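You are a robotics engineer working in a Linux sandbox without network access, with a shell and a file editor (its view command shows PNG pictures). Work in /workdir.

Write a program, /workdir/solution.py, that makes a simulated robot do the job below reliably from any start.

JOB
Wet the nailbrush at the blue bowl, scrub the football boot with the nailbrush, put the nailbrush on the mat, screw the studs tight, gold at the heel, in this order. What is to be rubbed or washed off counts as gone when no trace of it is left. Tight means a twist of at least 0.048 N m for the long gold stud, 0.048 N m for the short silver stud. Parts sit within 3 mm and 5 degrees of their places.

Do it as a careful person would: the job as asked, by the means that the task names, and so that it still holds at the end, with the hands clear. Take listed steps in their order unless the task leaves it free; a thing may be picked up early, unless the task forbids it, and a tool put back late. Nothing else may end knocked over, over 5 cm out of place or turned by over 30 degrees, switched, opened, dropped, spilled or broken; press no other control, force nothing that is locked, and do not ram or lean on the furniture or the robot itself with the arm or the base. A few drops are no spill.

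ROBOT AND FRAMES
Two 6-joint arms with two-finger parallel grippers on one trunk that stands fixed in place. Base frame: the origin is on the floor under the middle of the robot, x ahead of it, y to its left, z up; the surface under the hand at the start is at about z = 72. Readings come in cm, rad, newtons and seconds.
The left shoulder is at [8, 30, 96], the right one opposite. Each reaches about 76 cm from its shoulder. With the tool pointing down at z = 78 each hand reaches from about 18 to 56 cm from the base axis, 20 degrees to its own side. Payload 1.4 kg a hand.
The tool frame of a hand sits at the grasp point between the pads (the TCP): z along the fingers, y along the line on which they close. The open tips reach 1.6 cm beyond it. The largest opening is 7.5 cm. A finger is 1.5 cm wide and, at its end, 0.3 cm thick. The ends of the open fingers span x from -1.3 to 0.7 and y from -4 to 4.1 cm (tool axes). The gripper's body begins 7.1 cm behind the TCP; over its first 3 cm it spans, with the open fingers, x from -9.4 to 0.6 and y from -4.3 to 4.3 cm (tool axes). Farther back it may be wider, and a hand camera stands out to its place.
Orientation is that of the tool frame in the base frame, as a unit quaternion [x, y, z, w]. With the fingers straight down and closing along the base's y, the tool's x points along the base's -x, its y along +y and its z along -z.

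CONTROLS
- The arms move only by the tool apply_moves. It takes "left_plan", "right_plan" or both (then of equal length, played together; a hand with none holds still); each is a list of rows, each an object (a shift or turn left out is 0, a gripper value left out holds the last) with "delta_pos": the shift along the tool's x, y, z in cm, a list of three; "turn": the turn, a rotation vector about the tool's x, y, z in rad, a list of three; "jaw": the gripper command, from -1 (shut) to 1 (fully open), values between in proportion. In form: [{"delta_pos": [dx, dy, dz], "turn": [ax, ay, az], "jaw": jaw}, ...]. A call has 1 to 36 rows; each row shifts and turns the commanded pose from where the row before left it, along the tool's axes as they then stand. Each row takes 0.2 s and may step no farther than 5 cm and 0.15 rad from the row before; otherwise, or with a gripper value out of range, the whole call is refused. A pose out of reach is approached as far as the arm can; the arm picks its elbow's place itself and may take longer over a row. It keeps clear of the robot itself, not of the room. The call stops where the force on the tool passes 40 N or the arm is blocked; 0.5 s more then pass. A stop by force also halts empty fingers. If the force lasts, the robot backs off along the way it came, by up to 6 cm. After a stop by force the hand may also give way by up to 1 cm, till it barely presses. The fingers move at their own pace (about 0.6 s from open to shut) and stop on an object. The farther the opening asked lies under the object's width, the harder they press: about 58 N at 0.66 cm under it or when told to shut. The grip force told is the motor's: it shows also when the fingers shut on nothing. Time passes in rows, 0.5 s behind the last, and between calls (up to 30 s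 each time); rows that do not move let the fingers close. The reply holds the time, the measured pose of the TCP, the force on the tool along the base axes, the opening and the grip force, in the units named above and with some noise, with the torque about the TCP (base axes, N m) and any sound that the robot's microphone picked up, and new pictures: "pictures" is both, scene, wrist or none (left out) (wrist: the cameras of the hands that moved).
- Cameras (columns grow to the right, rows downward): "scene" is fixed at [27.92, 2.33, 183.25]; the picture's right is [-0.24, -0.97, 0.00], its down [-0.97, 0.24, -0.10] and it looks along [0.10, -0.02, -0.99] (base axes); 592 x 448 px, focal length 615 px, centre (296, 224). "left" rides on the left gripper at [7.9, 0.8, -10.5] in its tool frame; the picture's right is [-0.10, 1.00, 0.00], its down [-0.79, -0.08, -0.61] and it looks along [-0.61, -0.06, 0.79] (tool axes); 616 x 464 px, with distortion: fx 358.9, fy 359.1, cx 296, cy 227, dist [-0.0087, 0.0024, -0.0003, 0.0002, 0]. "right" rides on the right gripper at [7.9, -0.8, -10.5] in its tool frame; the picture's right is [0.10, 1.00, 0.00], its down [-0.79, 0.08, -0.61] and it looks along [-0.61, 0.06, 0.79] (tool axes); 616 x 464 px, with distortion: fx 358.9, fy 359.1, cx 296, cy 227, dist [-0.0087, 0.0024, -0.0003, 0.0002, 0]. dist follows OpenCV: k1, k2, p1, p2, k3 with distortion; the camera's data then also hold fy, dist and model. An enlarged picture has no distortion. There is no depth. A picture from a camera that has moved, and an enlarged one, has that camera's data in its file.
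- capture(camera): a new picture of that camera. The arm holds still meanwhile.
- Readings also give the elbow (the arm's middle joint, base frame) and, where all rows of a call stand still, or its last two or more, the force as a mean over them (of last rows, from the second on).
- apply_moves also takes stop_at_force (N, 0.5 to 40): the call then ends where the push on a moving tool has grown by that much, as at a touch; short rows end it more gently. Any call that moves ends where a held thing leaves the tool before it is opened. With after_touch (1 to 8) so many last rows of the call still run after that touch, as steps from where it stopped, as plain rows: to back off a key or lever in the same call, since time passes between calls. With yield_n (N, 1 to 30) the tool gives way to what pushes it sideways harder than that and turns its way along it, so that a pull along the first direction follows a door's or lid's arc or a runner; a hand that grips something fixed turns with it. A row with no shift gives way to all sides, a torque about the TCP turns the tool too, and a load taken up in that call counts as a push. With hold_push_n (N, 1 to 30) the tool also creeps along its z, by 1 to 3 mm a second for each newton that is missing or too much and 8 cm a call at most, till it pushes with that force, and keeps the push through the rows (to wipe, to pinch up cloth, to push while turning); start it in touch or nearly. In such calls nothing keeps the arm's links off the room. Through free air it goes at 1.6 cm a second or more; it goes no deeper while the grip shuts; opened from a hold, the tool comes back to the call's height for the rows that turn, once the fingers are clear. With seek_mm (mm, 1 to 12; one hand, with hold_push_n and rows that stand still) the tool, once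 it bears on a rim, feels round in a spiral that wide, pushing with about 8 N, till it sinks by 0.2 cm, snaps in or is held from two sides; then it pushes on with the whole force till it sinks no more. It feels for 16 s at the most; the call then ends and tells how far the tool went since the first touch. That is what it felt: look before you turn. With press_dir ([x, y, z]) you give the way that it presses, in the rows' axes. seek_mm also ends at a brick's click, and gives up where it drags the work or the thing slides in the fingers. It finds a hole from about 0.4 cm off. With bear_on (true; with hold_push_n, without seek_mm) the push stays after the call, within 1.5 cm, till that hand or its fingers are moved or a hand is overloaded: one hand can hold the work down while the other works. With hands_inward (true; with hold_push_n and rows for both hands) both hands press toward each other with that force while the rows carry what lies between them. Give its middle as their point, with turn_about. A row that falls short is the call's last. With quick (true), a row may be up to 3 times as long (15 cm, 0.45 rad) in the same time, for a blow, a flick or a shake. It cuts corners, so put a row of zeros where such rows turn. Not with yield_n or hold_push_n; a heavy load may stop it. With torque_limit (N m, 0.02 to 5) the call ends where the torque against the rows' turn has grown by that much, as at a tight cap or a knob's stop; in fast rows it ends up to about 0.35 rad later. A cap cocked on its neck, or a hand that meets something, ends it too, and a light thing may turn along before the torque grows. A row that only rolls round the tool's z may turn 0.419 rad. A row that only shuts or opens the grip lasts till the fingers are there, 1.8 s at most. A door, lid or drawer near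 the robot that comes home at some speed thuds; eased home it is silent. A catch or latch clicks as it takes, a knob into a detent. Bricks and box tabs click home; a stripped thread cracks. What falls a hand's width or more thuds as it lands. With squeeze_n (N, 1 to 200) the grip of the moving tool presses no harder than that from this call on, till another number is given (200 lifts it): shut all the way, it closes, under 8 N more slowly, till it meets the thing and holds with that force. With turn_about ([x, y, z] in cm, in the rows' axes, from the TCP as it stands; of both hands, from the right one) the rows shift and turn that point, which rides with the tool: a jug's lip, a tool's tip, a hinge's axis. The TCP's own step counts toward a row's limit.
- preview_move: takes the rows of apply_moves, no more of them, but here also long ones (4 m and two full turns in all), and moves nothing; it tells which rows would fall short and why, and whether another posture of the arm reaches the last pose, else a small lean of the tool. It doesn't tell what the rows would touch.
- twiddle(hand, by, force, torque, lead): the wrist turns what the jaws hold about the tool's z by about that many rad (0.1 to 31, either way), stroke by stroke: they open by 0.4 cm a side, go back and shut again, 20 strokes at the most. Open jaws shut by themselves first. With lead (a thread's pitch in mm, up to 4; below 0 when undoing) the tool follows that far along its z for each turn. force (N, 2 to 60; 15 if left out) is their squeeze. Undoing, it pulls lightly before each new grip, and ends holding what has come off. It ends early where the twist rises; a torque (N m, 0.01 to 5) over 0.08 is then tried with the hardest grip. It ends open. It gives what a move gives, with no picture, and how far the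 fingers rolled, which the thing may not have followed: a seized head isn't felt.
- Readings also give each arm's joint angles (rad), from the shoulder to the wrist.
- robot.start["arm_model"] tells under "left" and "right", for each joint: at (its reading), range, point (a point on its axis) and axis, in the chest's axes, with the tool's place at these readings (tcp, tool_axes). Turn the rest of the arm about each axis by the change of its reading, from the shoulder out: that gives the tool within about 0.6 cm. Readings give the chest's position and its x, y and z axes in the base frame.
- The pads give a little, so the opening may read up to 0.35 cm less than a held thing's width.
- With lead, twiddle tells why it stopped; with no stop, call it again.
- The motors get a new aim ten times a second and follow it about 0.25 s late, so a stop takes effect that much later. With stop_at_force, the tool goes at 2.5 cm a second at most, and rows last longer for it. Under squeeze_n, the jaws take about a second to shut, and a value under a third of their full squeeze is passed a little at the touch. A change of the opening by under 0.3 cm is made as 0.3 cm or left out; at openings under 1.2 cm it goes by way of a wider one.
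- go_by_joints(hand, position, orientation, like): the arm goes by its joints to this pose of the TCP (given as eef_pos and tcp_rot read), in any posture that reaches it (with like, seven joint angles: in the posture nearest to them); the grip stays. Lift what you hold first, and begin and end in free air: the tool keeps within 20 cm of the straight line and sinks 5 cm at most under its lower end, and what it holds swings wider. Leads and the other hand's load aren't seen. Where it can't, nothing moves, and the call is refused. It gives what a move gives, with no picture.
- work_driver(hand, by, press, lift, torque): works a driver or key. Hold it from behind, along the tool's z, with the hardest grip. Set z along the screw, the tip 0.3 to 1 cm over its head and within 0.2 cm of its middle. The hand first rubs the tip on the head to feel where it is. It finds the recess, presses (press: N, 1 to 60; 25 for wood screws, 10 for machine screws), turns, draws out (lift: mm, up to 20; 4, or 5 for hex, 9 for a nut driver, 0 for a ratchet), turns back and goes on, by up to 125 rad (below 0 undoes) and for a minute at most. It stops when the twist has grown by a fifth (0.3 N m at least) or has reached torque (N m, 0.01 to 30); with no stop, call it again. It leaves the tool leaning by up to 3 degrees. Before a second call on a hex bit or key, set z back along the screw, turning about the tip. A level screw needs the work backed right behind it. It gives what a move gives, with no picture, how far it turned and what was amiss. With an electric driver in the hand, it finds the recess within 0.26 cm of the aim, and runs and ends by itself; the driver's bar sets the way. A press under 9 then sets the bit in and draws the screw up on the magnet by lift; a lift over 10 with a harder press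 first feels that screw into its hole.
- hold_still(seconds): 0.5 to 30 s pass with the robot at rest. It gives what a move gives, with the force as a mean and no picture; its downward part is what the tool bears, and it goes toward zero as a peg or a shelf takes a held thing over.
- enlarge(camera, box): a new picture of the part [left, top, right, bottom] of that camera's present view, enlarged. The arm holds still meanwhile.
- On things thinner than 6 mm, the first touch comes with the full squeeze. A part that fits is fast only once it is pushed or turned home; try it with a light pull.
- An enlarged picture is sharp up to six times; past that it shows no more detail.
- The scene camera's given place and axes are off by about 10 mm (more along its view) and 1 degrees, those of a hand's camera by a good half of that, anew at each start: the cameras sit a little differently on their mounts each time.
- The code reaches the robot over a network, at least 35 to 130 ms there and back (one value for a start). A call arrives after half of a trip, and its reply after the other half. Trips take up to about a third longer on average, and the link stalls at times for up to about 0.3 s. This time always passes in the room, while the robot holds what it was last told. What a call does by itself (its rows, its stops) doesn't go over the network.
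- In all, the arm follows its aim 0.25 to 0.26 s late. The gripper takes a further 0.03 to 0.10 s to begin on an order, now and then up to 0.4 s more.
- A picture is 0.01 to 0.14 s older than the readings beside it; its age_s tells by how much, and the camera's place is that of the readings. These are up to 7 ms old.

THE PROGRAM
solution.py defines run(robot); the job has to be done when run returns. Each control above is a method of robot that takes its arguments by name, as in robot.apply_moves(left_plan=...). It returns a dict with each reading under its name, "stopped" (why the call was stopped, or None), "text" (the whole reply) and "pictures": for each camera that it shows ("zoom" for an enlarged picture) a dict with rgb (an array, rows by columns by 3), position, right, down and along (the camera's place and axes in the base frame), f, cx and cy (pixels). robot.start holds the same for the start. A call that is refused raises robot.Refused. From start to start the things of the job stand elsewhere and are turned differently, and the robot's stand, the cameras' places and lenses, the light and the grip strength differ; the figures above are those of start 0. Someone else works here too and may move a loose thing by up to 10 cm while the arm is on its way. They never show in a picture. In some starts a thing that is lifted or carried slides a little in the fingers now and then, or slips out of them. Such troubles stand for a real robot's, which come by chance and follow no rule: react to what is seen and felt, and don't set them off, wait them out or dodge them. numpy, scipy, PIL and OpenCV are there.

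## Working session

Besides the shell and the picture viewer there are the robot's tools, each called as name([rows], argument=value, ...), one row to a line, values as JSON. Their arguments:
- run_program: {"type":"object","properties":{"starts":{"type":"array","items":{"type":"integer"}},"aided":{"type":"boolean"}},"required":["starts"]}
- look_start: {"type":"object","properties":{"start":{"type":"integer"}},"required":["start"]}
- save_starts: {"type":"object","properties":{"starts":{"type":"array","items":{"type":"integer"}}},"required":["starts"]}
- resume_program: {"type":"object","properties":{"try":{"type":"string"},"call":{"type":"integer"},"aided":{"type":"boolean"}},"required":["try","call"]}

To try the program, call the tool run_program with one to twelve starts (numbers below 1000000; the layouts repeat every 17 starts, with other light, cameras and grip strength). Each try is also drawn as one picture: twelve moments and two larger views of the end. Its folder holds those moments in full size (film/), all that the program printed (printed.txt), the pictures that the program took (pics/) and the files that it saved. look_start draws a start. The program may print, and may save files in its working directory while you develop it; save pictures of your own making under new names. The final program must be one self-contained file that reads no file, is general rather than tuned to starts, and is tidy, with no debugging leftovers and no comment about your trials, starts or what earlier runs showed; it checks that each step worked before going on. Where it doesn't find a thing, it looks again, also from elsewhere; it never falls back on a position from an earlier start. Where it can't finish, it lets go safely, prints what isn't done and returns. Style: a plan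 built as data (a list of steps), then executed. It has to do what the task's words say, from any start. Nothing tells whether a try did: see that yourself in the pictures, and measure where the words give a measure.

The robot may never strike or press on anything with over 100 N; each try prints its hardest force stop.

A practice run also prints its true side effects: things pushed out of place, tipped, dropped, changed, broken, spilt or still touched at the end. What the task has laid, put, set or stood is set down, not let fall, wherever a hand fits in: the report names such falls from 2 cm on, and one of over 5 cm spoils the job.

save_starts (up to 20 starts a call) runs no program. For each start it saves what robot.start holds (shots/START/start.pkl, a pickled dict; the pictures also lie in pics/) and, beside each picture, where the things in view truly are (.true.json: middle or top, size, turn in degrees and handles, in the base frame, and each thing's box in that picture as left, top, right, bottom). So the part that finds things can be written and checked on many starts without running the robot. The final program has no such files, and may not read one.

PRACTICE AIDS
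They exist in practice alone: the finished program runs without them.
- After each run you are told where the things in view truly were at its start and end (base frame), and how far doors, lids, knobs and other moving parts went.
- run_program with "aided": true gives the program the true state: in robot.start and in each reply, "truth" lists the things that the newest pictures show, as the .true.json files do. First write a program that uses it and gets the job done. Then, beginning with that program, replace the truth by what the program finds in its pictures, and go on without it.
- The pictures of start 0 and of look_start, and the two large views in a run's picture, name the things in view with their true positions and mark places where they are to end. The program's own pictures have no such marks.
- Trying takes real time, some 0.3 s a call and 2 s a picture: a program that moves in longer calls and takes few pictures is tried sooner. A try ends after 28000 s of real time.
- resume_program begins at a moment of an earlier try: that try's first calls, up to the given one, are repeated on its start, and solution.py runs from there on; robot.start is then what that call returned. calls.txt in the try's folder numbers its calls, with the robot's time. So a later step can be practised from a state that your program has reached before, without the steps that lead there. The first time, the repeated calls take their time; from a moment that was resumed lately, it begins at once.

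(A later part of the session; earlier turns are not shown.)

```bash
cd /workdir; cat src/p4_stud.py src/p5_space.py
```

```text
# ---------------------------------------------------------------- a stud and its outline

FLATS = 1.7                               # across the flats
CORNER = FLATS / np.sqrt(3)
HEX = np.array([0, 0.05, 0.8, 0.9])        # heights of the underside, the flats' two ends and the cone's foot
HEX_RADII = np.array([0.94, CORNER, CORNER, 0.88])
PIN, PIN_RADIUS = 0.5, 0.245
CONES = {"gold": np.array([0.8, 0.36, 1.9, 0.21]),      # foot radius, tip radius, height, rounding
         "silver": np.array([0.8, 0.4, 1.5, 0.19])}
WASHER = (0.29, 0.754)                     # radii of a socket's hole and rim
HEX_NORMALS = level((np.arange(6) + 0.5) * np.pi / 3)


class Body:
    """A rigid thing of known shape; `score` tells how well its edges were last seen."""

    CENTRE = np.zeros(3)

    def __init__(self, p, R):
        self.p, self.R, self.score = np.array(p, float), R, 0.0

    @property
    def axis(self):
        return self.R[:, 2]

    @property
    def middle(self):
        return self.p + self.R @ self.CENTRE

    @property
    def tilt(self):
        return np.arccos(np.clip(self.axis[2], -1, 1))

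    def placed(self, p, R):
        twin = copy.copy(self)
        twin.p, twin.R = p, R
        return twin

    def carried(self, pose):
        return self.placed(pose[0] + pose[1] @ self.p, pose[1] @ self.R)

    def holder(self, body):
        """Pose of a tool that holds this body (given in the tool's frame) where another one is."""
        R = body.R @ self.R.T
        return body.p - R @ self.p, R

    def seen_from(self, pose):
        return self.placed((self.p - pose[0]) @ pose[1], pose[1].T @ self.R)


class Rings(Body):
    """Circles round one axis."""

    def __init__(self, p, radii):
        super().__init__(p, np.eye(3))
        self.radii = radii

    def edges(self, eye):
        around = level(np.arange(48) * np.pi / 24) @ self.R.T
        along = np.cross(self.axis, around)
        length = np.linalg.norm(np.cross(along, unit(eye - self.p)), axis=1) * np.pi / 24
        return (np.vstack([self.p + around * r for r in self.radii]), np.vstack([along] * len(self.radii)),
                np.concatenate([length * r for r in self.radii]))


class Stud(Body):
    """p is the middle of the hexagon's underside, z runs up the cone, x to a corner."""

    CENTRE = np.array([0, 0, 0.425])

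    def __init__(self, kind, p, R):
        super().__init__(p, R)
        self.kind = kind

    @property
    def tip(self):
        return self.p - PIN * self.axis

    def solid(self):
        normals = np.vstack([HEX_NORMALS, UP, -UP]) @ self.R.T
        return normals, normals @ self.p + np.r_[[FLATS / 2] * 6, CONES[self.kind][2], 0] + 0.05

    def spheres(self):
        return np.c_[self.p + np.outer([-0.25, 0.4, CONES[self.kind][2] - 0.55], self.axis), [0.25, 1.0, 0.6]]

    def hull(self):
        _, tip, height, rounding = CONES[self.kind]
        ring = level(np.arange(12) * np.pi / 6)
        return self.p + np.vstack([ring[::2] * CORNER, ring[::2] * CORNER + HEX[2] * UP, ring * PIN_RADIUS - PIN * UP,
                                   ring * (tip + rounding) + (height - 0.06) * UP]) @ self.R.T

    def edges(self, eye, count=6):
        """Points, directions and lengths of the edges that show from a viewpoint."""
        foot, tip, height, rounding = CONES[self.kind]
        eye = (eye - self.p) @ self.R
        t = ((np.arange(count) + 0.5) / count)[:, None]
        parts = []

        def segment(a, b, worth=1.0):
            parts.append((a + (0.08 + 0.84 * t) * (b - a), np.tile(unit(b - a), (count, 1)),
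                          np.full(count, worth * np.linalg.norm(b - a) / count)))

        def arc(points, around, radius, keep, worth=1.0):
            parts.append((points[keep], np.cross(UP, around)[keep],
                          np.full(keep.sum(), worth * 2 * np.pi * radius / len(around))))

        corners = level(np.arange(7) * np.pi / 3)
        rings = [corners * radius + z * UP for radius, z in zip(HEX_RADII, HEX)]
        facing = [np.full(6, eye[2] < 0)]
        for low, high in zip(rings, rings[1:]):
            facing.append((np.cross(low[1:] - low[:-1], (high - low)[:-1]) * (eye - low[:-1])).sum(1) > 0)
        facing.append(np.full(6, eye[2] > HEX[3]))
        for i in range(6):
            if facing[2][i] or facing[2][i - 1]:
                segment(rings[1][i], rings[2][i])
            for k, ring in enumerate(rings):
                if facing[k][i] or facing[k + 1][i]:
                    segment(ring[i], ring[i + 1], 0.5 if facing[k][i] and facing[k + 1][i] and k != 2 else 1.0)

        slope = np.arctan2(foot - tip - rounding, height - rounding - HEX[3])
        bend = tip * np.array([1, 0, 0]) + (height - rounding) * UP
        around = level((np.arange(5 * count) + 0.5) * 2 * np.pi / (5 * count))
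        ray = unit(eye - HEX[3] * UP)
        away, side = np.hypot(*ray[:2]) + 1e-9, heading(ray)
        cosine = -np.tan(slope) * ray[2] / away
        for sign in (-1, 1):
            if abs(cosine) < 1:
                out = level(side + sign * np.arccos(cosine))
                segment(out * foot + HEX[3] * UP,
                        out * (tip + rounding * np.cos(slope)) + (bend[2] + rounding * np.sin(slope)) * UP)
            out = level(side + sign * np.pi / 2) * PIN_RADIUS
            segment(out, out - (PIN - 0.06) * UP)
        rise = np.arctan(-(around @ ray) / (ray[2] + 1e-9))[:, None]
        arc(around * (tip + rounding * np.cos(rise)) + UP * (bend[2] + rounding * np.sin(rise)),
            around, tip + rounding, rise[:, 0] > slope)
        arc(around * foot + HEX[3] * UP, around, foot, (around @ ray) * np.cos(slope) + ray[2] * np.sin(slope) > 0.1, 0.5)
        arc(around * (PIN_RADIUS - 0.03) - (PIN - 0.02) * UP, around, PIN_RADIUS, (around @ ray) * ray[2] > 0.05)

        points, along, length = (np.concatenate(x) for x in zip(*parts))
        sides = around[::max(1, count // 3)] * np.cos(slope) + UP * np.sin(slope)
        body = (np.vstack([HEX_NORMALS, UP, -UP]), np.r_[[FLATS / 2] * 6, HEX[2], -HEX[1]] - 0.02)
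        cone = (np.vstack([sides, UP, -UP]),
                np.r_[[foot * np.cos(slope) + HEX[3] * np.sin(slope)] * len(sides), height - 0.06, -HEX[2]] - 0.05)
        keep = ~hidden(points, eye, body) & ~hidden(points, eye, cone)
        length = length * np.linalg.norm(np.cross(along, ray), axis=1)
        return self.p + points[keep] @ self.R.T, along[keep] @ self.R.T, length[keep]


class Sketch:
    """A close picture prepared for finding edges near a point; further `solids` may hide parts of it."""

    def __init__(self, view, point, solids=()):
        self.view, self.solids = view, solids
        self.scale = view.scale(point)
        self.tone = np.log(view.rgb.astype(np.float32) + 14)
        self.blurred = {}

    def image(self, blur):
        if blur not in self.blurred:
            self.blurred[blur] = cv2.GaussianBlur(self.tone, (0, 0), max(0.7, blur * self.scale))
        return self.blurred[blur]

    def visible(self, points):
        return self.view.shows(points, self.solids)

    def offsets(self, points, along, reach):
        """Across each edge: its direction, how far the nearest clear edge lies, and how clear that is."""
        across = unit(np.cross(points - self.view.p, along))
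        s = np.linspace(-1.2, 1.2, 25) * reach
        strip = points[:, None, None] + s[:, None, None] * across[:, None, None] \
            + np.array([-0.05, 0, 0.05])[:, None] * along[:, None, None]
        at = self.view.pixels(strip).reshape(len(points), -1, 2).astype(np.float32)
        tone = cv2.remap(self.image(reach / 10), at[..., 0], at[..., 1], cv2.INTER_LINEAR, borderMode=cv2.BORDER_REPLICATE)
        tone = tone.reshape(len(points), 25, 3, 3)
        jump = np.linalg.norm((tone[:, 4:] - tone[:, :-4]).mean(2), axis=2)
        peak = (jump[:, 1:-1] >= jump[:, :-2]) & (jump[:, 1:-1] >= jump[:, 2:])
        clear = jump[:, 1:-1] / (jump[:, 1:-1] + 0.2) * peak
        i = (clear * np.exp(-0.8 * (s[3:-3] / reach) ** 2)).argmax(1)
        rows = np.arange(len(points))
        a, b, c = (jump[rows, i + k] for k in range(3))
        fine = np.clip(0.5 * (a - c) / np.minimum(a - 2 * b + c, -1e-6), -0.5, 0.5)
        return across, s[3:-3][i] + fine * (s[1] - s[0]), clear[rows, i]


def refine(guess, sketches, reaches=(0.25, 0.25, 0.15, 0.15, 0.08, 0.08, 0.05, 0.05), loose=(0.3, 0.3)):
    """Move a body's model onto the edges in the pictures; `loose` is the doubt (cm, rad) of the guess, in its axes."""
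    body = guess.placed(guess.p, guess.R)
    prior = block_diag(*[guess.R / np.square(doubt) @ guess.R.T for doubt in loose])
    for reach in reaches:
        H = prior
        g = prior @ np.r_[guess.middle - body.middle, to_vector(guess.R @ body.R.T)]
        support = total = 0.0
        for sketch in sketches:
            points, along, length = body.edges(sketch.view.p)
            keep = sketch.visible(points)
            if keep.sum() > 5:
                across, offset, clear = sketch.offsets(points[keep], along[keep], reach)
                fit = length[keep] * clear / (1 + (offset / (0.35 * reach)) ** 2)
                J = np.hstack([across, np.cross(points[keep] - body.middle, across)])
                weight = fit * 60 / reach ** 2
                H, g = H + (J.T * weight) @ J, g + (J.T * weight) @ offset
                support, total = support + fit.sum(), total + length[keep].sum()
        step = np.linalg.solve(H, g)
        middle, body.R = body.middle + step[:3], from_vector(step[3:]) @ body.R
        body.p = middle - body.R @ body.CENTRE
    body.score = support / (total + 2.0)
    return body


def search(guess, sketches, shifts=(0,), tilts=(0,), loose=(0.5, 0.2), reach=0.12):
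    """The best of many fits, begun at shifts (cm) across the view and at tilts (rad) toward the camera."""
    across = sketches[0].view.R
    starts = []
    for right, down, tilt in itertools.product(shifts[::2], shifts, tilts):
        R = spin(across[:, 0], tilt) @ guess.R
        starts.append(guess.placed(guess.middle + across @ [right, down, 0] - R @ guess.CENTRE, R))
    rough = sorted((refine(s, sketches, (reach, reach, 0.06), loose) for s in starts), key=lambda s: -s.score)
    return max((refine(s, sketches, (0.06, 0.05, 0.05, 0.04, 0.04), loose) for s in rough[:3]), key=lambda s: s.score)


def resting_poses(kind):
    """The ways in which a stud can lie on level ground, at every heading."""
    on_cone = 109 if kind == "gold" else 120
    for tilt, roll, span in ((0, 0, 60), (180, 0, 60), (35, 0, 360), (42, 30, 360), (90, 30, 360),
                             (on_cone, 30, 360), (on_cone + 7, 0, 360)):
        for yaw in np.arange(0, span, 15):
            stud = Stud(kind, np.zeros(3), spin(UP, yaw * DEG) @ spin((0, 1, 0), tilt * DEG) @ spin(UP, roll * DEG))
            stud.p = -stud.middle * [1, 1, 0] - stud.hull()[:, 2].min() * UP
            yield stud


def recognise(sketch, guesses, span=0.9, keep=8):
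    """The guesses that fit a picture best, each slid across the view by up to `span` cm."""
    view, grid = sketch.view, 16.0
    shrink = grid / sketch.scale
    tone = cv2.resize(sketch.image(0.025), None, fx=shrink * 2, fy=shrink * 2, interpolation=cv2.INTER_AREA)
    gx, gy = cv2.Sobel(tone, -1, 1, 0) / 4, cv2.Sobel(tone, -1, 0, 1) / 4
    maps, reach = [], int(span * grid)
    for angle in np.arange(12) * np.pi / 12:
        across = np.linalg.norm(gy * np.cos(angle) - gx * np.sin(angle), axis=2)
        along = np.linalg.norm(gx * np.cos(angle) + gy * np.sin(angle), axis=2)
        clear = np.clip(across - 1.5 * along, 0, None)
        clear = cv2.dilate(cv2.blur(clear / (clear + 0.15), (3, 3)), np.ones((3, 3)))
        maps.append(np.pad(cv2.resize(clear, None, fx=0.5, fy=0.5, interpolation=cv2.INTER_AREA), reach))
    windows = np.lib.stride_tricks.sliding_window_view(np.array(maps), (2 * reach + 1,) * 2, (1, 2))
    found = []
    for stud in guesses:
        points, along, length = stud.edges(view.p, 4)
        at = view.pixels(points)
        bins = np.round(heading(view.pixels(points + 0.05 * along) - at) * 12 / np.pi).astype(int) % 12
        u, v = np.clip(np.round((at + 0.5) * shrink - 0.5).astype(int), 0, np.array(windows.shape[2:0:-1]) - 1).T
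        length = length * sketch.visible(points)
        score = np.tensordot(length, windows[bins, v, u], 1) / (length.sum() + 4)
        row, column = np.unravel_index(score.argmax(), score.shape)
        moved = stud.placed(stud.p + view.R[:, :2] @ [column - reach, row - reach] / grid, stud.R)
        moved.score = score.max()
        found.append(moved)
    return sorted(found, key=lambda s: -s.score)[:keep]


# ---------------------------------------------------------------- keeping clear of things

TRUNK = (-10, -41, 79), (14, 41, 86)      # the robot's own top plate
STUD_AREA = (-24, -21, TABLE), (0, 23, BOARD + 2.5)       # in front of the boot
TABLE_AREA = (-23, -42, -99), (15, 22, 99)                # what is carried should stay above this
FINGER_Z = np.array([-5.1, -3.4, -2.3, -1.2, -0.3, 0.4, 1.0, 1.45])
FINGER_BACK = np.array([-8.6, -5.6, -4.1, -2.7, -2.0, -1.55, -1.1, -0.8])
FINGER_FRONT = np.linspace(0.7, 0.4, 8)
FINGER_THICK = np.array([3.2, 2.3, 1.6, 1.0, 0.75, 0.55, 0.35, 0.2])


def hand_spheres(opening, camera_y):
    """Spheres (x, y, z, radius) that cover a hand in its tool frame, padded more the farther from the tips."""
    spheres = [(x, side * (opening / 2 + 0.08 + y), z, 0.12)
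               for z, back, front, thick in zip(FINGER_Z, FINGER_BACK, FINGER_FRONT, FINGER_THICK)
               for x in np.linspace(back, front, 3 if z > -1 else 5) for y in (0, thick) for side in (-1, 1)]
    spheres += [(x, y, z, 0.8) for x in np.linspace(-8.6, -0.2, 4) for y in np.linspace(-3.5, 3.5, 4) for z in (-6.5, -9.3)]
    spheres += [(x, camera_y, -11.5, 0.7) for x in (0.5, 2.5, 4.5, 6.5)]
    spheres += [(8.7, camera_y, -11.5, 1.3), (-4.35, 0, -11, 3.1), (-4.35, 0, -14, 3.1)]
    spheres = np.array(spheres)
    spheres[:, 3] += np.minimum(0.45, 0.045 * np.linalg.norm(spheres[:, :3] - [0, 0, 1.5], axis=1))
    return spheres


def box_distance(points, low, high):
    d = np.maximum(np.asarray(low) - points, points - np.asarray(high))
    return np.linalg.norm(np.maximum(d, 0), axis=-1) + np.minimum(d.max(-1), 0)


class Scene:
    """What is known about the things on the table."""

    def __init__(self):
        self.boot = self.bowl = self.brush = self.mat = None
        self.studs, self.searched = [], False

    @property
    def table(self):
        return self.boot.p[2] + TABLE if self.boot else TABLE_HEIGHT

    def ground(self, points):
        """Height of what lies under points: the sole (if they are above it), the rack, the board or the table."""
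        x, y, z = np.moveaxis(self.boot.local(points), -1, 0)
        return self.boot.p[2] + np.select([(sole_distance(x, y) < 0) & (z > -2), (abs(x + 12.5) < 1.25) & (abs(y) < 14),
                                           (abs(x + 5) < 13) & (abs(y) < 22)], [0, RACK, BOARD], TABLE)

    def solids(self, skip=None):
        """What may hide a stud from a camera."""
        pose = self.boot.p, self.boot.R
        return [block(pose, (-13.75, -14, TABLE), (-11.25, 14, RACK - 0.1)), block(pose, (-18, -22, TABLE), (8, 22, BOARD - 0.3)),
                block(pose, (-4.8, -13.6, -9), (4.8, 13.6, -0.4))] + [stud.solid() for stud in self.studs if stud is not skip]

    def distance(self, points, skip=()):
        if self.boot is None:
            return np.minimum(points[..., 2] - TABLE_HEIGHT - 16, 62 - points[..., 0])
        local = self.boot.local(points)
        gaps = [local[..., 2] - TABLE, box_distance(local, (-18, -22, TABLE), (8, 22, BOARD)),
                box_distance(local, (-13.75, -14, TABLE), (-11.25, 14, RACK)),
                box_distance(local, (20, -99, TABLE), (99, 99, 14)),
                box_distance(np.stack([sole_distance(local[..., 0], local[..., 1]), local[..., 2]], -1), (-99, -99), (0, 0)),
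                box_distance(local, (-4, -11, TABLE), (4, 11, BOARD - 0.3)) - 1.5]
        if not self.searched:
            gaps.append(box_distance(local, *STUD_AREA))
        for stud in self.studs:
            if stud not in skip:
                x, y, z = np.moveaxis((points - stud.p) @ stud.R, -1, 0)
                height = CONES[stud.kind][2]
                gaps.append(box_distance(np.stack([np.hypot(x, y) - np.interp(z, [0.8, height], [1.0, 0.6]), z], -1),
                                         (-9, -0.2), (0, height)))
        if self.bowl and self.bowl not in skip:
            x, y, z = np.moveaxis(points - self.bowl.p, -1, 0)
            gaps.append(box_distance(np.stack([np.hypot(x, y), z], -1), (6.25, -9), (6.95, 0)))
        if self.brush and self.brush not in skip:
            gaps.append(box_distance((points - self.brush.p) @ self.brush.R, -BRUSH * [0.5, 0.5, 1], BRUSH * [0.5, 0.5, 0]))
        return np.min(gaps, 0)

    def clearance(self, arm, q, opening=None, load=None, skip=()):
        """Smallest gap between the things and an arm with a load (a body in the tool frame), per posture."""
        spheres = hand_spheres(arm.opening if opening is None else opening, arm.mount[0][1])
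        spheres = np.vstack([spheres, load.spheres()]) if load else spheres
        p, R, joints, _ = arm.chain.forward(np.nan_to_num(q) + arm.error[:6])
        hand = p[:, None] + spheres[:, :3] @ np.swapaxes(R, 1, 2)
        links = np.stack([joints[:, 4], joints[:, 3], (2 * joints[:, 3] + joints[:, 2]) / 3], 1)
        points, radii = np.concatenate([hand, links], 1), np.r_[spheres[:, 3], 5.5, 5.0, 4.0]
        gaps = self.distance(points + arm.error[6:9], skip) - radii
        points, radii = points[:, radii > 0.7], radii[radii > 0.7]
        upper = joints[:, 2:3] - joints[:, 1:2]
        part = np.clip(((points - joints[:, 1:2]) * upper).sum(-1, keepdims=True) / (upper ** 2).sum(-1, keepdims=True), -0.3, 0.7)
        own = np.minimum(box_distance(points, *TRUNK) - np.maximum(radii + 1.0, 5.4),
                         np.linalg.norm(points - joints[:, 1:2] - part * upper, axis=-1) - 6.5 - radii)
        return np.minimum(gaps.min(1), own.min(1))

    def overhang(self, arm, q):
        """How far beyond the table a loaded hand is."""
        return box_distance(self.boot.local(arm.pose_at(q)[0]), *TABLE_AREA).clip(0) if arm.held else np.zeros(len(q))

    def room(self, arm, poses, opening=None, skip=()):
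        """Ease of poses: the gap (cm) to the things, or 20 times the joints' margin (rad) if that is less."""
        q = arm.joints(*stack(poses))
        room = 20 * (arm.chain.margin(q) - 0.02)
        if (room > 0).any():
            room[room > 0] = np.minimum(room[room > 0], self.clearance(arm, q[room > 0], opening, skip=skip))
        return room

    def route(self, arm, goal, skip=()):
        """Postures from where an arm is to a goal posture, keeping clear of everything."""
        ends = np.array([arm.q, goal])
        places = arm.pose_at(ends)[0]
        tight = np.minimum(self.clearance(arm, ends, load=arm.held, skip=skip), 1.5) - 0.25

        def steps(a, b, fine=1.0):
            (p0, p1), (R0, R1) = arm.pose_at(np.array([a, b]))
            size = max(np.linalg.norm(p1 - p0) / 3.5, np.linalg.norm(to_vector(R0.T @ R1)) / 0.125, abs(b - a).max() / 0.14)
            n = max(1, int(np.ceil(size * fine)))
            return a + (b - a) * np.arange(1, n + 1)[:, None] / n

        def free(path):
            away = np.linalg.norm(arm.pose_at(path)[0][:, None] - places, axis=2)
            needed = np.minimum((tight + 0.2 * away).min(1), 2.0)
            return self.clearance(arm, path, load=arm.held, skip=skip) > needed

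        nodes = list(ends)
        for q in (*ends, ends.mean(0)):
            p, R = arm.pose_at(q)
            inward = unit((arm.base - p) * [1, 1, 0])
            for shift in (4 * UP, 9 * UP, 17 * UP, -5 * R[:, 2], -12 * R[:, 2], 10 * UP + 6 * inward, 20 * UP + 8 * inward):
                nodes.append(arm.joints(p + shift, R))
            for radius, height in ((36, 98), (48, 98), (42, 110)):
                nodes.append(arm.joints((arm.base * [1, 1, 0]) - radius * inward + height * UP, attitude(heading(-inward), 0.6)))
        nodes = np.array(nodes)
        usable = (arm.chain.margin(nodes) > 0.03) & free(np.nan_to_num(nodes))
        nodes = nodes[usable | (np.arange(len(nodes)) < 2)]
        cost = np.linalg.norm((nodes[:, None] - nodes) * [2, 2, 1.5, 1, 1, 0.7], axis=2) + 0.1
        cost[:, 2:] += 0.2 * self.overhang(arm, nodes[2:])
        queue, done = [(0.0, 0.0, (0,))], set()
        while queue:
            _, spent, chain = heapq.heappop(queue)
            last = chain[-1]
            if last in done or (len(chain) > 1 and not free(steps(nodes[chain[-2]], nodes[last], 2.5)).all()):
                continue
            if last == 1:
                return np.vstack([steps(nodes[i], nodes[j]) for i, j in zip(chain, chain[1:])])
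            done.add(last)
            for i in set(range(len(nodes))) - done:
                heapq.heappush(queue, (spent + cost[last, i] + cost[i, 1] * (i != 1), spent + cost[last, i], chain + (i,)))
        raise Trouble(f"there is no free way for the {arm.side} arm")

    def travel(self, arm, pose, skip=()):
        """Take an arm through free air to a pose."""
        goal = arm.joints(*pose)
        if not arm.chain.margin(goal) > -0.02:
            raise Trouble(f"the {arm.side} arm cannot reach there")
        for _ in range(2):
            aims = arm.aims(self.route(arm, goal, skip))
            arm.send(aims + aims[-1:] * 2)
            if np.linalg.norm(arm.pose()[0] - pose[0]) < 1.5:
                return
            arm.resync()
        raise Trouble(f"the {arm.side} arm did not get there")

    def lookouts(self, arm, points, distances, steep=0.5):
        """Postures in free air for looking down at points; the camera's places; which points each one shows."""
        target = points.mean(0)
        grid = np.array(list(itertools.product(np.arange(-1.2, 1.21, 0.2), np.arange(-0.3, 1.0, 0.15), distances,
                                               (-0.5, 0, 0.5) if arm.held else (0,), np.arange(-0.45, 0.2, 0.12), [1])))
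        R = attitude(heading(target - arm.base) + grid[:, 0], grid[:, 1])
        place, axes = arm.camera()
        ray = (R @ axes @ unit(grid[:, 3:])[..., None])[..., 0]
        eyes = target - grid[:, 2:3] * ray
        q = arm.joints(eyes - R @ place, R)
        good = arm.chain.margin(q) > 0.06
        good[good] = (self.clearance(arm, q[good], load=arm.held) > 3.5) & (self.overhang(arm, q[good]) == 0)
        if not good.any():
            raise Trouble(f"the {arm.side} hand has no place to look from")
        good &= -ray[:, 2] > min(steep, -ray[good, 2].min() - 0.25)
        return q[good], eyes[good], arm.in_view((points - eyes[good, None]) @ R[good] + place)
```

```bash
cd /workdir; cat src/p7_wash.py
```

```text
# ---------------------------------------------------------------- looking round

# Where the hands wait while the table is searched: angle outward, radius, height, lean.
WAITING = [(0, 34, 97, 0), (70, 30, 99, 0), (-25, 32, 101, 0.15), (25, 42, 97, 0.4), (-10, 24, 97, -0.1)]
WORK_AREA = np.array([48.0, 0.0, 0.0]), 36


def ring(middle, radius, count=12):
    return middle + radius * level(np.arange(count) * 2 * np.pi / count)


class Station:
    """The two arms and the table in front of them."""

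    def __init__(self, robot):
        self.robot, self.scene = robot, Scene()
        self.left, self.right = Arm(robot, "left"), Arm(robot, "right")

    def other(self, arm):
        return self.right if arm is self.left else self.left

    def park(self, arm, place=WAITING[1]):
        angle, radius, height, lean = place
        yaw = angle * DEG * np.sign(arm.base[1])
        pose = arm.base * [1, 1, 0] + radius * level(yaw) + height * UP, attitude(yaw, lean)
        if np.linalg.norm(arm.pose()[0] - pose[0]) > 3:
            self.scene.travel(arm, pose)

    def overview(self):
        picture = self.robot.capture(camera="scene")["pictures"]["scene"]
        return View(picture, solids=self.left.solids() + self.right.solids())

    def note(self, name, place, yaw):
        if name == "boot":
            self.scene.boot = Boot(place, yaw)
        elif name == "bowl":
            self.scene.bowl = Rings(place, BOWL_RIM)
        elif name == "brush":
            self.scene.brush = Brush(place + 0.4 * UP, spin(UP, yaw))
        else:
            self.scene.mat = Body(place, spin(UP, yaw))

    def find_things(self):
        """Rough places of the large things, from the scene camera or else from the hands."""
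        for arm in (self.left, self.right):
            arm.rise(max(WAITING[0][2] - arm.pose()[0][2], 0), step=4)
            arm.resync()
        found = {}
        for place in WAITING:
            for arm in (self.left, self.right):
                self.park(arm, place)
            for look in (self.overview, self.left.look, self.right.look)[:1 if place in WAITING[:2] else 3]:
                missing = [name for name in LOOKS if found.get(name, [0])[0] < (0.75 if name == "mat" else 0.6)]
                view = look() if missing else None
                for name in missing:
                    found[name] = max(found.get(name, [-1]), spot(view, name, TABLE_HEIGHT, *WORK_AREA), key=lambda f: f[0])
            if min(score for score, _, _ in found.values()) > 0.6:
                break
        for name, (score, place, yaw) in found.items():
            if score < 0.4:
                raise Trouble(f"the {name} was not found")
            self.note(name, place, yaw)

    def calibrate(self, arm, count):
        """Learn an arm's errors from several views of the boot's sockets."""
        boot = self.scene.boot
        self.park(self.other(arm))
        arm.sightings, used = [], []
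        for _ in range(count + 5):
            q, _, shown = self.scene.lookouts(arm, boot.sockets, (22, 27, 33, 40))
            q = q[shown.sum(1) == shown.sum(1).max()]
            apart = np.linalg.norm(q[:, None] - used, axis=2).min(1) if used else -np.linalg.norm(q - np.median(q, 0), axis=1)
            used.append(q[apart.argmax()])
            self.scene.travel(arm, arm.pose_at(used[-1]))
            if boot.sight(arm, arm.look()) or boot.sight(arm, arm.zoom(boot.p, 30)):
                arm.calibrate()
                if arm is self.left:
                    self.anchor(arm)
            if len(arm.sightings) >= count:
                break
        arm.tips = finger_tips(arm)
        if len(arm.sightings) < count // 2 or arm.calibrate() > 2.0:
            raise Trouble(f"the {arm.side} hand could not make out the boot's sockets")

    def anchor(self, arm):
        """Put the boot where an arm sees it if that arm's foot is taken to stand right."""
        scene, turn = self.scene, spin(arm.chain.axes[0], -arm.error[0])

        def moved(points):
            return arm.base + (points - arm.error[6:9] * [1, 1, 0] - arm.base) @ turn.T

        for thing in (scene.bowl, scene.brush, scene.mat):
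            thing.p = thing.p + moved(scene.boot.p) - scene.boot.p
        scene.boot.stand(moved(scene.boot.p), scene.boot.yaw + heading(turn[:, 0]))
        arm.sightings = [(q, sense, moved(marks), *rest) for q, sense, marks, *rest in arm.sightings]
        arm.error[[0, 6, 7]] = 0

    def visit(self, arm, points, distances, used, steep=0.5):
        """Go to a lookout for points, away from the camera places in `used`; which of the points it shows."""
        q, eyes, shown = self.scene.lookouts(arm, points, distances, steep)
        worth = (shown * (1 - unit(points - eyes[:, None])[..., 2])).mean(1) - 0.03 * np.linalg.norm(q - arm.q, axis=1)
        for eye in used:
            worth -= 0.6 * np.exp(-np.linalg.norm(eyes - eye, axis=1) / 10)
        used.append(eyes[worth.argmax()])
        self.scene.travel(arm, arm.pose_at(q[worth.argmax()]))
        return shown[worth.argmax()]

    def locate(self, arm, name):
        """Find the bowl, the brush or the mat anew with a hand camera."""
        scene = self.scene
        self.park(self.other(arm))
        near = getattr(scene, name).p.copy()
        for radius in (7, 14, 22):
            floors = {scene.ground(near), scene.table + MAT_HEIGHT} if name == "brush" else {scene.table}
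            near[2] = (max(floors) if radius < 10 else min(floors)) + LOOKS[name][0]
            points, used = np.vstack([ring(near, radius), ring(near, radius / 2, 6)]), []
            for _ in range(2):
                shown = self.visit(arm, points, (19 + radius, 26 + radius), used)
                points = points if shown.all() else points[~shown]
                view = arm.look()
                score, place, yaw = max((spot(view, name, floor, near, radius + 5) for floor in floors), key=lambda f: f[0])
                if score > 0.5:
                    self.note(name, place, yaw)
                    if name == "mat" or self.check(name, view, 1.2) or score > 0.75:
                        return getattr(scene, name)
            self.park(arm)
            view = self.overview()
            score, place, _ = max((spot(view, name, floor, *WORK_AREA) for floor in floors), key=lambda f: f[0])
            near = place if score > 0.5 else near
        raise Trouble(f"the {name} was not found")

    def check(self, name, view, doubt):
        """Whether a picture shows the bowl or the brush about where it is believed to be; if so, note its place."""
        guess = getattr(self.scene, name)
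        starts = [guess.placed(place, guess.R) for place in (guess.p, *ring(guess.p, doubt, 6))]
        fits = fit_large(starts, view, ((0.3, 0.3, 0.03), (0.002, 0.002, 0.2)))
        fits = [seen for seen in fits if seen.score > 0.35 and abs(seen.p[2] - guess.p[2]) < 0.9]
        if fits:
            setattr(self.scene, name, fits[0])
        return bool(fits)


def fit_large(guesses, view, loose, reaches=(0.8, 0.5, 0.5, 0.3, 0.3, 0.2, 0.2)):
    """Fits of a large body begun at several guesses, the best one first."""
    sketch = Sketch(view, guesses[0].middle)
    return sorted((refine(guess, [sketch], reaches, loose) for guess in guesses), key=lambda body: -body.score)


# ---------------------------------------------------------------- washing

PINCH = np.array([0, 0, 0.8])             # the point between the pads that goes to the middle of the brush's back
DIP = 3.5                                 # how far the bristles go below the rim
SOLE_LANES, SOLE_ENDS = (0.0, 1.0, -1.0), (-10.2, 11.7)
SCRUB_FORCE, SCRUB_DRAG = 3.0, 0.4        # N, and the share of it that moves the brush along


def standing_brush(foot, yaw, pitch=0.0):
    R = spin(UP, yaw) @ spin((0, 1, 0), pitch)
    return Brush(foot + BRUSH[2] * R[:, 2], R)


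def raised(pose, height):
    return pose[0] + height * UP, pose[1]


def brush_grips(brush):
    """Tool poses that take a brush across its back, each with its drawback."""
    for end, lean, shift in itertools.product((0, np.pi), np.arange(-10, 61, 5) * DEG, (0, -1.5, -3)):
        yaw = heading(brush.R[:, 0]) + end
        R = attitude(yaw, lean)
        yield (brush.middle - 0.15 * UP + shift * level(yaw) - R @ PINCH, R), -0.25 * shift + 1.2 * max(0, abs(lean - 0.65) - 0.15)


def squared(held):
    """A brush in the tool's frame as the shut jaws leave it, with its x pointing away from the wrist."""
    across = np.array([0, 1.0, 0])
    axis = unit(held.axis * (1 - across))
    return held.placed(held.p * (1 - across), np.array([np.cross(across, axis), across, axis]).T)


def firm(held):
    """Whether the pads still cover enough of the brush's back."""
    return (PINCH - held.middle) @ held.axis < 0.4


class Washer(Station):
    """Wets the brush, scrubs the sole and puts the brush away."""

    def __init__(self, robot):
        super().__init__(robot)
        self.known = {}

    # -- plans

    def best_setting(self, arm, held, places, lift, opening=BRUSH[1], skip=()):
        """Of some (brush, drawback) pairs the one that an arm reaches with most ease, and that ease."""
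        skip = (self.scene.brush, *skip)
        poses = [held.holder(brush) for brush, _ in places]
        room = np.min([self.scene.room(arm, [raised(pose, up) for pose in poses], opening, skip) for up in (-0.3, lift)], 0)
        ease = np.where(room > 0.15, np.minimum(room, 1.2) + 2 - [drawback for _, drawback in places], -1.0)
        return places[ease.argmax()][0], ease.max()

    def dips(self, arm):
        bowl = self.scene.bowl
        for turn, pitch in itertools.product(np.arange(-45, 46, 15) * DEG, np.array([0, -5, -10, 5]) * DEG):
            brush = standing_brush(bowl.p - DIP * UP, heading(bowl.p - arm.base) + turn, pitch)
            yield brush.placed(brush.p + (bowl.p - brush.middle) * [1, 1, 0], brush.R), 0.2 * abs(turn) + 6 * abs(pitch)

    def stows(self, arm):
        mat = self.scene.mat
        for turn, along in itertools.product(np.arange(-180, 180, 10) * DEG, np.arange(-4, 4.1, 1.0)):
            reach = abs(spin(UP, turn)[:2, :2]) @ BRUSH[:2] / 2 + [abs(along), 0]
            yield (standing_brush(mat.p + along * mat.R[:, 0], heading(mat.R[:, 0]) + turn),
                   0.15 * abs(along) + 0.6 * np.clip(reach + 1.0 - MAT / 2, 0, None).sum())

    def lanes(self, arm, held):
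        """The heading at which an arm scrubs the whole sole with most ease, and that ease."""
        boot = self.scene.boot
        ends = boot.world([(x, y, 0) for x in SOLE_LANES[1:] for y in SOLE_ENDS])
        yaws = heading(boot.p - arm.base) + np.arange(-60, 61, 10) * DEG
        poses = [raised(held.holder(standing_brush(end, yaw)), up) for yaw in yaws for end in ends for up in (-0.3, 2.5)]
        room = self.scene.room(arm, poses, BRUSH[1], (self.scene.brush,)).reshape(len(yaws), -1).min(1)
        ease = np.where(room > 0.15, np.minimum(room, 1.2) + 2 - 0.5 * abs(np.sin(yaws - boot.yaw)), -1.0)
        return yaws[ease.argmax()], ease.max()

    def ease(self, arm, held, use):
        """How well a grip serves a use: one of the arm's own, or (the arm to take over, its uses)."""
        if use == "dip":
            return self.best_setting(arm, held, list(self.dips(arm)), 7)[1]
        if use == "stow":
            return self.best_setting(arm, held, list(self.stows(arm)), 3, 6.0)[1]
        if use == "scrub":
            return self.lanes(arm, held)[1]
        return self.best_setting(arm, held, self.relays(*use), 3, 6.0)[1]

    def best_grip(self, arm, brush, uses):
        """The grip on a brush that serves some uses best, and how well."""
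        grips = list(brush_grips(brush))
        skip = (self.scene.brush,)
        room = np.min([self.scene.room(arm, [raised(pose, up) for pose, _ in grips], 7.0, skip) for up in (0, 4)], 0)
        worth = np.where(room > 0.15, np.minimum(room, 1.2) + 2 - [drawback for _, drawback in grips], -1.0)
        best = None, -1.0
        for i in np.argsort(-worth):
            if worth[i] <= max(best[1], 0):
                break
            held, ease = squared(brush.seen_from(grips[i][0])), worth[i]
            for use in uses:
                if ease > best[1]:
                    key = arm.side, use, tuple(np.round(held.p, 1))
                        self.known[key] = self.ease(arm, held, use)
                    ease = min(ease, self.known[key] - grips[i][1])
            best = max(best, (grips[i][0], ease), key=lambda b: b[1])
        return best

    def relays(self, taker, uses):
        """Places on the sole, or else on the mat, from which an arm can take the brush over for its uses."""
        if (taker, uses) not in self.known:
            scene, places = self.scene, []
            feet = [(scene.boot.world([0, y, 0]), 0.0) for y in (-8, -5)]
            feet += [(scene.mat.p + y * scene.mat.R[:, 0], 0.5) for y in (-3, 0, 3)]
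            for (foot, drawback), yaw in itertools.product(feet, np.arange(-90, 90, 15) * DEG):
                brush = standing_brush(foot, yaw)
                ease = self.best_grip(taker, brush, uses)[1]
                places += [(standing_brush(foot, yaw + end), 3.2 - ease + drawback if ease > 0 else 9) for end in (0, np.pi)]
            self.known[taker, uses] = places
        return self.known[taker, uses]

    # -- handling

    def feel_brush(self, arm):
        """Make sure that the brush is still in the hand, and see how it has turned or slid there."""
        view = arm.view(self.robot.capture(camera=arm.side)["pictures"][arm.side])
        self.scene.brush, held, arm.held = arm.load(), arm.held, None
        if abs(arm.opening - BRUSH[1]) > 0.6:
            raise Trouble("the brush left the hand")

        def fit(angles, slides, loose):
            turned = [held.placed(PINCH + R @ (held.p - PINCH), R @ held.R) for R in spin((0, 1, 0), np.array(angles) * DEG)]
            starts = [brush.placed(brush.p + brush.R @ slide, brush.R).carried(arm.pose()) for brush in turned for slide in slides]
            return fit_large(starts, view, loose, (0.4, 0.3, 0.3, 0.2, 0.2))[0]

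        seen = fit((0, -5, 5, -10, 10, -18, 18), [(0, 0, 0)], (0.015, (0.001, 0.2, 0.001)))
        if seen.score < 0.52:
            slid = fit((0, -8, 8), list(itertools.product((-1, 0, 1), [0], (-1.1, -0.5, 0))), ((0.1, 0.015, 0.1), (0.001, 0.05, 0.001)))
            seen = slid if slid.score > seen.score + 0.02 else seen
        self.scene.brush, arm.held = None, squared(seen.seen_from(arm.pose())) if seen.score > 0.3 else held
        return view

    def take_brush(self, arm, grip):
        scene = self.scene
        held = scene.brush.seen_from(grip)
        scene.travel(arm, raised(grip, 4))
        for height in (0.8, 0):
            if not self.check("brush", arm.look(), 1.0) or np.linalg.norm(held.holder(scene.brush)[0] - grip[0]) > 2.5:
                raise Trouble("the brush is not where it was")
            arm.line(raised(held.holder(scene.brush), height), step=1.2)
        self.check("brush", arm.look(), 0.5)
        arm.set_opening(0, rest=6, squeeze_n=60)
        arm.held, scene.brush = squared(scene.brush.seen_from(arm.pose())), None
        arm.rise(3)
        self.feel_brush(arm)

    def set_brush(self, arm, place):
        self.scene.travel(arm, raised(arm.held.holder(place), 3))
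        self.feel_brush(arm)
        arm.line(raised(arm.held.holder(place), -0.6), step=0.8, rest=2)
        arm.relax()
        brush, arm.held = arm.load(), None
        self.scene.brush = standing_brush(np.r_[brush.foot[:2], place.foot[2]], heading(brush.R[:, 0]))
        arm.set_opening(6.0, rest=3)
        arm.rise(4)
        arm.set_opening(FULL_OPENING)

    def hold_brush(self, arm, use, wish=()):
        """Get the brush into a hand in a grip that serves a use, and if it can be, a further one."""
        other, options = self.other(arm), [(use, *wish), (use,)]
        for _ in range(4):
            holder = arm if arm.held else other if other.held else None
            if holder:
                self.feel_brush(holder)
                if holder is arm and firm(arm.held) and self.ease(arm, arm.held, use) > 0:
                    return
                choices = [self.best_setting(holder, holder.held, self.relays(arm, uses), 3, 6.0) for uses in options]
                place, ease = choices[0] if choices[0][1] > choices[1][1] - 0.6 else choices[1]
                if ease <= 0:
                    raise Trouble("there is no place to pass the brush on")
                self.park(self.other(holder))
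                self.set_brush(holder, place)
            for hand, wanted in ((arm, options), (other, [((arm, (use,)),)]), (arm, [((arm, (use,)),)])):
                if any(self.best_grip(hand, self.scene.brush, uses)[0] for uses in wanted):
                    break
            hand.set_opening(FULL_OPENING)
            brush = self.locate(hand, "brush")
            grips = [self.best_grip(hand, brush, uses) for uses in wanted]
            grip = grips[0][0] if grips[0][1] > max(0, grips[-1][1] - 0.6) else grips[-1][0]
            if grip:
                self.take_brush(hand, grip)
        raise Trouble("the brush cannot be taken")

    # -- steps

    def wet_brush(self):
        arm, scene = self.right, self.scene
        if not self.left.held:
            self.locate(arm, "bowl")
        self.hold_brush(arm, "dip", [(self.left, ("scrub",))])
        self.park(self.left)
        place = self.best_setting(arm, arm.held, list(self.dips(arm)), 7)[0]
        for height in (7.5, 4.5):
            bowl = scene.bowl.p
            scene.travel(arm, raised(arm.held.holder(place), height))
            dry = self.feel_brush(arm)
            dry.solids.append(arm.load().solid())
            if not self.check("bowl", dry, 1.0) or np.linalg.norm(scene.bowl.p - bowl) > 2.5:
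                raise Trouble("the bowl is not where it was")
            place = place.placed(place.p + scene.bowl.p - bowl, place.R)
        pose, before = arm.held.holder(place), bristle_tone(dry, arm.load())
        for depth in (0, 0.4):
            arm.line(raised(pose, 4), step=1)
            arm.settle(raised(pose, 4), PINCH, (0.15, 0.15, 0.3), tries=2)
            arm.line(raised(pose, -depth), step=0.6, rest=12)
            under = scene.bowl.p[2] - arm.load().foot[2] > DIP - 0.3
            arm.line(raised(pose, 4.5), step=0.6, rest=12)
            if bristle_tone(self.feel_brush(arm), arm.load()) < 0.85 * before or (under and depth):
                return
        raise Trouble("the bristles did not get wet")

    def mud_left(self, arm):
        """Area (square cm) of the sole that looks stained from every side; a shadow moves with the hand."""
        boot, grain = self.scene.boot, 0.1
        local = np.stack(np.meshgrid(np.arange(-5.5, 5.5, grain), np.arange(-12, 12.5, grain), [0], indexing="ij"), -1)[:, :, 0]
        bare = (sole_distance(local[..., 0], local[..., 1]) < -1.1) & (np.linalg.norm(local[..., None, :] - SOCKETS, axis=-1).min(-1) > 1.3)
        points, stained, used = boot.world(local), bare.copy(), []
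        while len(used) < 4 and stained.sum() > 10:
            doubtful = points[stained][::1 + stained.sum() // 150]
            shown = self.visit(arm, doubtful, (22, 27, 33), used)
            part = doubtful[shown] if shown.any() else doubtful
            view = arm.zoom((part.min(0) + part.max(0)) / 2, 1.4 * np.linalg.norm(np.ptp(part, axis=0)) + 8)
            seen = view.shows(points.reshape(-1, 3), [arm.load().solid()]).reshape(bare.shape)
            seen = (bare & ndimage.binary_erosion(seen, iterations=7, border_value=1)).astype(np.float32)
            tone = np.log(view.colours(points, grain).mean(-1) + 5)
            tone = cv2.GaussianBlur(tone * seen, (0, 0), 2) / np.maximum(cv2.GaussianBlur(seen, (0, 0), 2), 1e-6)
            clean = cv2.erode(cv2.dilate(tone * seen, np.ones((31, 31))) + 9 * (1 - seen), np.ones((31, 31)))
            stained &= (seen == 0) | (clean - tone > 0.03)
        return stained.sum() * grain ** 2

    def scrub_round(self, arm, force):
        self.hold_brush(arm, "scrub", ["stow"])
        self.park(self.right)
        boot, yaw = self.scene.boot, self.lanes(arm, arm.held)[0]

        def at(x, y, height=0.0):
            return raised(arm.held.holder(standing_brush(boot.world([x, y, 0]), yaw)), height)

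        self.scene.travel(arm, at(0, 0, 2.5))
        self.feel_brush(arm)
        if not firm(arm.held):
            raise Trouble("the brush has slid in the fingers")
        arm.resync()
        poses = between(arm.pose(), at(0, 0), 0.8)
        forces = [np.zeros(3)] * len(poses)
        for x, y in [*itertools.product(SOLE_LANES * 3, SOLE_ENDS), (0, 0)]:
            stroke = between(poses[-1], at(x, y), 2.2)
            forces += [force * (SCRUB_DRAG * unit(stroke[-1][0] - poses[-1][0]) - UP)] * len(stroke)
            poses += stroke
        arm.push(poses + between(poses[-1], at(0, 0, 2.5), 0.9), forces + [np.zeros(3)] * 4, arm.held.foot)
        self.feel_brush(arm)

    def scrub(self):
        """Scrub till no mud shows, and one round more; wet the brush again if the mud stays."""
        arm, force, mud = self.left, SCRUB_FORCE, np.inf
        for _ in range(5):
            self.scrub_round(arm, force)
            before, mud = mud, self.mud_left(arm)
            if mud <= 0.1:
                return self.scrub_round(arm, force)
            if mud > 0.6 * before:
                force = min(1.2 * force, 1.45 * SCRUB_FORCE)
        self.wet_brush()
        raise Trouble("some mud is left")

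    def stow_brush(self):
        arm = self.left if self.left.held and self.ease(self.left, self.left.held, "stow") > 2 else self.right
        self.hold_brush(arm, "stow")
        self.locate(arm, "mat")
        self.set_brush(arm, self.best_setting(arm, arm.held, list(self.stows(arm)), 3, 6.0)[0])
        brush, mat = self.locate(arm, "brush"), self.scene.mat
        if rectangle(MAT)(*((brush.spheres()[:, :3] - mat.p) @ mat.R).T[:2]).max() > 0:
            raise Trouble("the brush is not on the mat")


def bristle_tone(view, brush):
    """Brightness of the bristles at the near end of a held brush, against that of its back."""
    def tone(low, high):
        y, z = np.meshgrid(np.linspace(-1, 1, 60), np.linspace(low, high, 20))
        return np.percentile(view.colours(brush.p + np.stack([0 * y - 4.7, y, z], -1) @ brush.R.T, 0.02)[..., 0], 70)

    return tone(-3.1, -2.4) / tone(-1.3, -0.6)
```

```bash
cd /workdir; cat src/p6_things.py; sed -n 1,60p src/p3_boot.py | grep -n "def \|^[A-Z]" ; grep -n "def \|class " src/p3_boot.py; cat src/dev.py src/ed.py
```

```text
# ---------------------------------------------------------------- finding the boot, the bowl, the brush and the mat

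BRUSH = np.array([10.5, 3.8, 3.7])
BACK, ROUNDING = 1.8, 0.35                # of the brush's red back
BOWL_RIM, BOWL_HEIGHT = (6.35, 6.85), 5.0
MAT, MAT_HEIGHT = np.array([17.0, 10.0]), 0.3
TABLE_HEIGHT = 72.0                       # as the robot's description gives it


class Brush(Body):
    """p is the middle of the back's top face, x runs along it, the bristles point down z."""

    CENTRE = np.array([0, 0, -BACK / 2])

    @property
    def foot(self):
        return self.p - BRUSH[2] * self.axis

    def solid(self):
        return block((self.p, self.R), -BRUSH * [0.5, 0.5, 1], BRUSH * [0.5, 0.5, 0])

    def spheres(self):
        centres = np.array(list(itertools.product(np.linspace(-4.4, 4.4, 5), (-1.1, 1.1), (-0.9, -2.8))))
        return np.c_[self.p + centres @ self.R.T, np.full(len(centres), 0.9)]

    def edges(self, eye):
        """The outline of the back, a box with rounded edges."""
        eye = (eye - self.middle) @ self.R
        inner, parts = np.r_[BRUSH[:2], BACK] / 2 - ROUNDING, []
        for k, along in enumerate(np.eye(3)):
            count = int(4 * inner[k]) + 4
            for corner in set(itertools.product(*[(0,) if i == k else (-1, 1) for i in range(3)])):
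                ray = (eye - corner * inner) * (1 - along)
                sine = min(0.9, ROUNDING / np.linalg.norm(ray))
                for side in (-1, 1):
                    normal = side * np.sqrt(1 - sine ** 2) * np.cross(along, unit(ray)) + sine * unit(ray)
                    if (normal * corner >= 0).all():
                        parts.append((corner * inner + ROUNDING * normal + np.linspace(-1, 1, count)[:, None] * inner * along,
                                      np.tile(along, (count, 1)), np.full(count, 2 * inner[k] / count)))
        points, along, length = (np.concatenate(x) for x in zip(*parts))
        length = length * np.linalg.norm(np.cross(along, unit(eye - points)), axis=1)
        return self.middle + points @ self.R.T, along @ self.R.T, length


def sole_distance(x, y):
    """Distance from the outline of the sole, below zero inside."""
    along = np.clip(y, -10.1, 9.6)
    return np.hypot(x, y - along) - np.interp(along, [-10.1, -6.5, -3, 3, 9.6], [3.7, 5.2, 4.95, 4.1, 3.9])


def rectangle(size):
    return lambda x, y: np.maximum(abs(x) - size[0] / 2, abs(y) - size[1] / 2)


def colour_classes(rgb):
    red, green, blue = np.moveaxis(rgb + 6, -1, 0)
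    value, least = rgb.max(-1), rgb.min(-1)
    bright = np.percentile(value, 90)
    classes = {"red": (red > 1.5 * green) & (blue > 0.68 * green) & (red > 1.45 * blue),
               "blue": (blue > 1.2 * red) & (blue > 1.05 * green),
               "green": (green > 1.13 * red) & (green > blue),
               "white": (least > 0.72 * value) & (value > 0.62 * bright),
               "dark": (least > 0.6 * value) & (value < 0.5 * bright)}
    classes["dark or red"] = classes["dark"] | classes["red"]
    classes["water"] = classes["blue"] | classes["white"]
    return {**classes, **{"not " + name: ~found for name, found in classes.items()}}


# A thing's height over the table, its outline, its symmetry, and the colours at distances from that outline.
LOOKS = {
    "boot": (-TABLE, sole_distance, 360, [("white", -2, -0.3), ("not white", 0.7, 2.5), ("green", 2, 12, 0.15)]),
    "bowl": (BOWL_HEIGHT, lambda x, y: np.hypot(x, y) - 6.6, 1,
             [("water", -9, -0.6), ("blue", -2.2, -0.6, 0.5), ("white", -0.25, 0.25, 0.7), ("not water", 0.8, 2.5)]),
    "brush": (BRUSH[2] - 0.4, rectangle(BRUSH), 180, [("red", -9, -0.2), ("not red", 0.7, 2.5)]),
    "mat": (MAT_HEIGHT, rectangle(MAT), 180, [("dark or red", -9, -0.2), ("not dark", 0.3, 2.0)]),
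}


def spot(view, name, floor, middle, half, grain=0.4):
    """Score, place and yaw of the best match for a thing's look, within `half` cm of a place on a floor."""
    height, outline, symmetry, bands = LOOKS[name]

    def sheet(reach):
        steps = np.arange(-int(reach / grain), int(reach / grain) + 1) * grain
        return np.stack(np.meshgrid(steps, steps, [0], indexing="ij"), -1)[:, :, 0]

    points = sheet(half + 10) + [middle[0], middle[1], floor + height]
    known = cv2.erode(view.shows(points.reshape(-1, 3)).reshape(points.shape[:2]).astype(np.float32), np.ones((3, 3)))
    classes = colour_classes(view.colours(points, grain))
    window, best = sheet(14 + max(band[2] for band in bands) if name == "boot" else 12), (0.0, None, 0.0)
    for yaw in np.arange(-symmetry // 2, symmetry // 2, 6) * DEG:
        distance = outline(*np.moveaxis(window @ spin(UP, yaw), -1, 0)[:2])
        score = (abs(points - middle)[..., :2].max(-1) <= half).astype(float)
        for colour, near, far, *enough in bands:
            band = ((distance > near) & (distance < far)).astype(np.float32)
            seen, right = (cv2.filter2D(layer, -1, band / band.sum(), borderType=cv2.BORDER_CONSTANT)
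                           for layer in (known, known * classes[colour]))
            score *= np.clip(right / (0.85 * seen + 0.15) / (enough or [1])[0], 0, 1)
        if score.max() > best[0]:
            best = score.max(), points[np.unravel_index(score.argmax(), score.shape)], yaw
    return best
6:SOCKETS = np.array([[2.01, 9.57, 0], [-2.07, 9.57, 0], [3.32, -2.88, 0],
8:RACK, BOARD, TABLE = -12.6, -13.5, -14.4
9:RACK_HOLES = np.array([[-12.5, y, RACK] for y in np.arange(-12.5, 13, 5)])
12:def dark_spots(view, scale):
33:def camera_fit(view, points, slopes):
35:    def miss(x):
43:def match_pattern(pattern, found, fits):
59:def finger_tips(arm):
12:def dark_spots(view, scale):
33:def camera_fit(view, points, slopes):
35:    def miss(x):
43:def match_pattern(pattern, found, fits):
59:def finger_tips(arm):
81:class Boot:
84:    def __init__(self, middle, yaw):
88:    def stand(self, middle, yaw):
93:    def world(self, points):
96:    def local(self, points):
99:    def sight(self, arm, view):
"""dev helpers: load parts as one namespace, logging robot wrapper"""
import glob, os, pickle, time, sys
os.environ.setdefault('OMP_NUM_THREADS','1'); os.environ.setdefault('OPENBLAS_NUM_THREADS','1')
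def source():
    return ''.join(open(f).read() for f in sorted(glob.glob('/workdir/src/p[0-9]_*.py')))
def load(g):
    for f in sorted(glob.glob('/workdir/src/p[0-9]_*.py')):
        exec(compile(open(f).read(), f, 'exec'), g)
    g['np'].set_printoptions(linewidth=220, suppress=True, precision=2)
def sub(f,a,b):
    s=open(f).read(); assert s.count(a)==1,(f,a,s.count(a)); open(f,'w').write(s.replace(a,b))
def cut(f,a,b,new):
    s=open(f).read(); assert s.count(a)==1,(f,a,s.count(a)); i=s.index(a); j=s.index(b,i) if b else len(s); open(f,'w').write(s[:i]+new+s[j:])
C,A,B,D,S,T,W,F,P=['/workdir/src/'+n+'.py' for n in('p1_core','p2_arm','p3_boot','p4_stud','p5_space','p6_things','p7_wash','p8_fit','p9_plan')]
```

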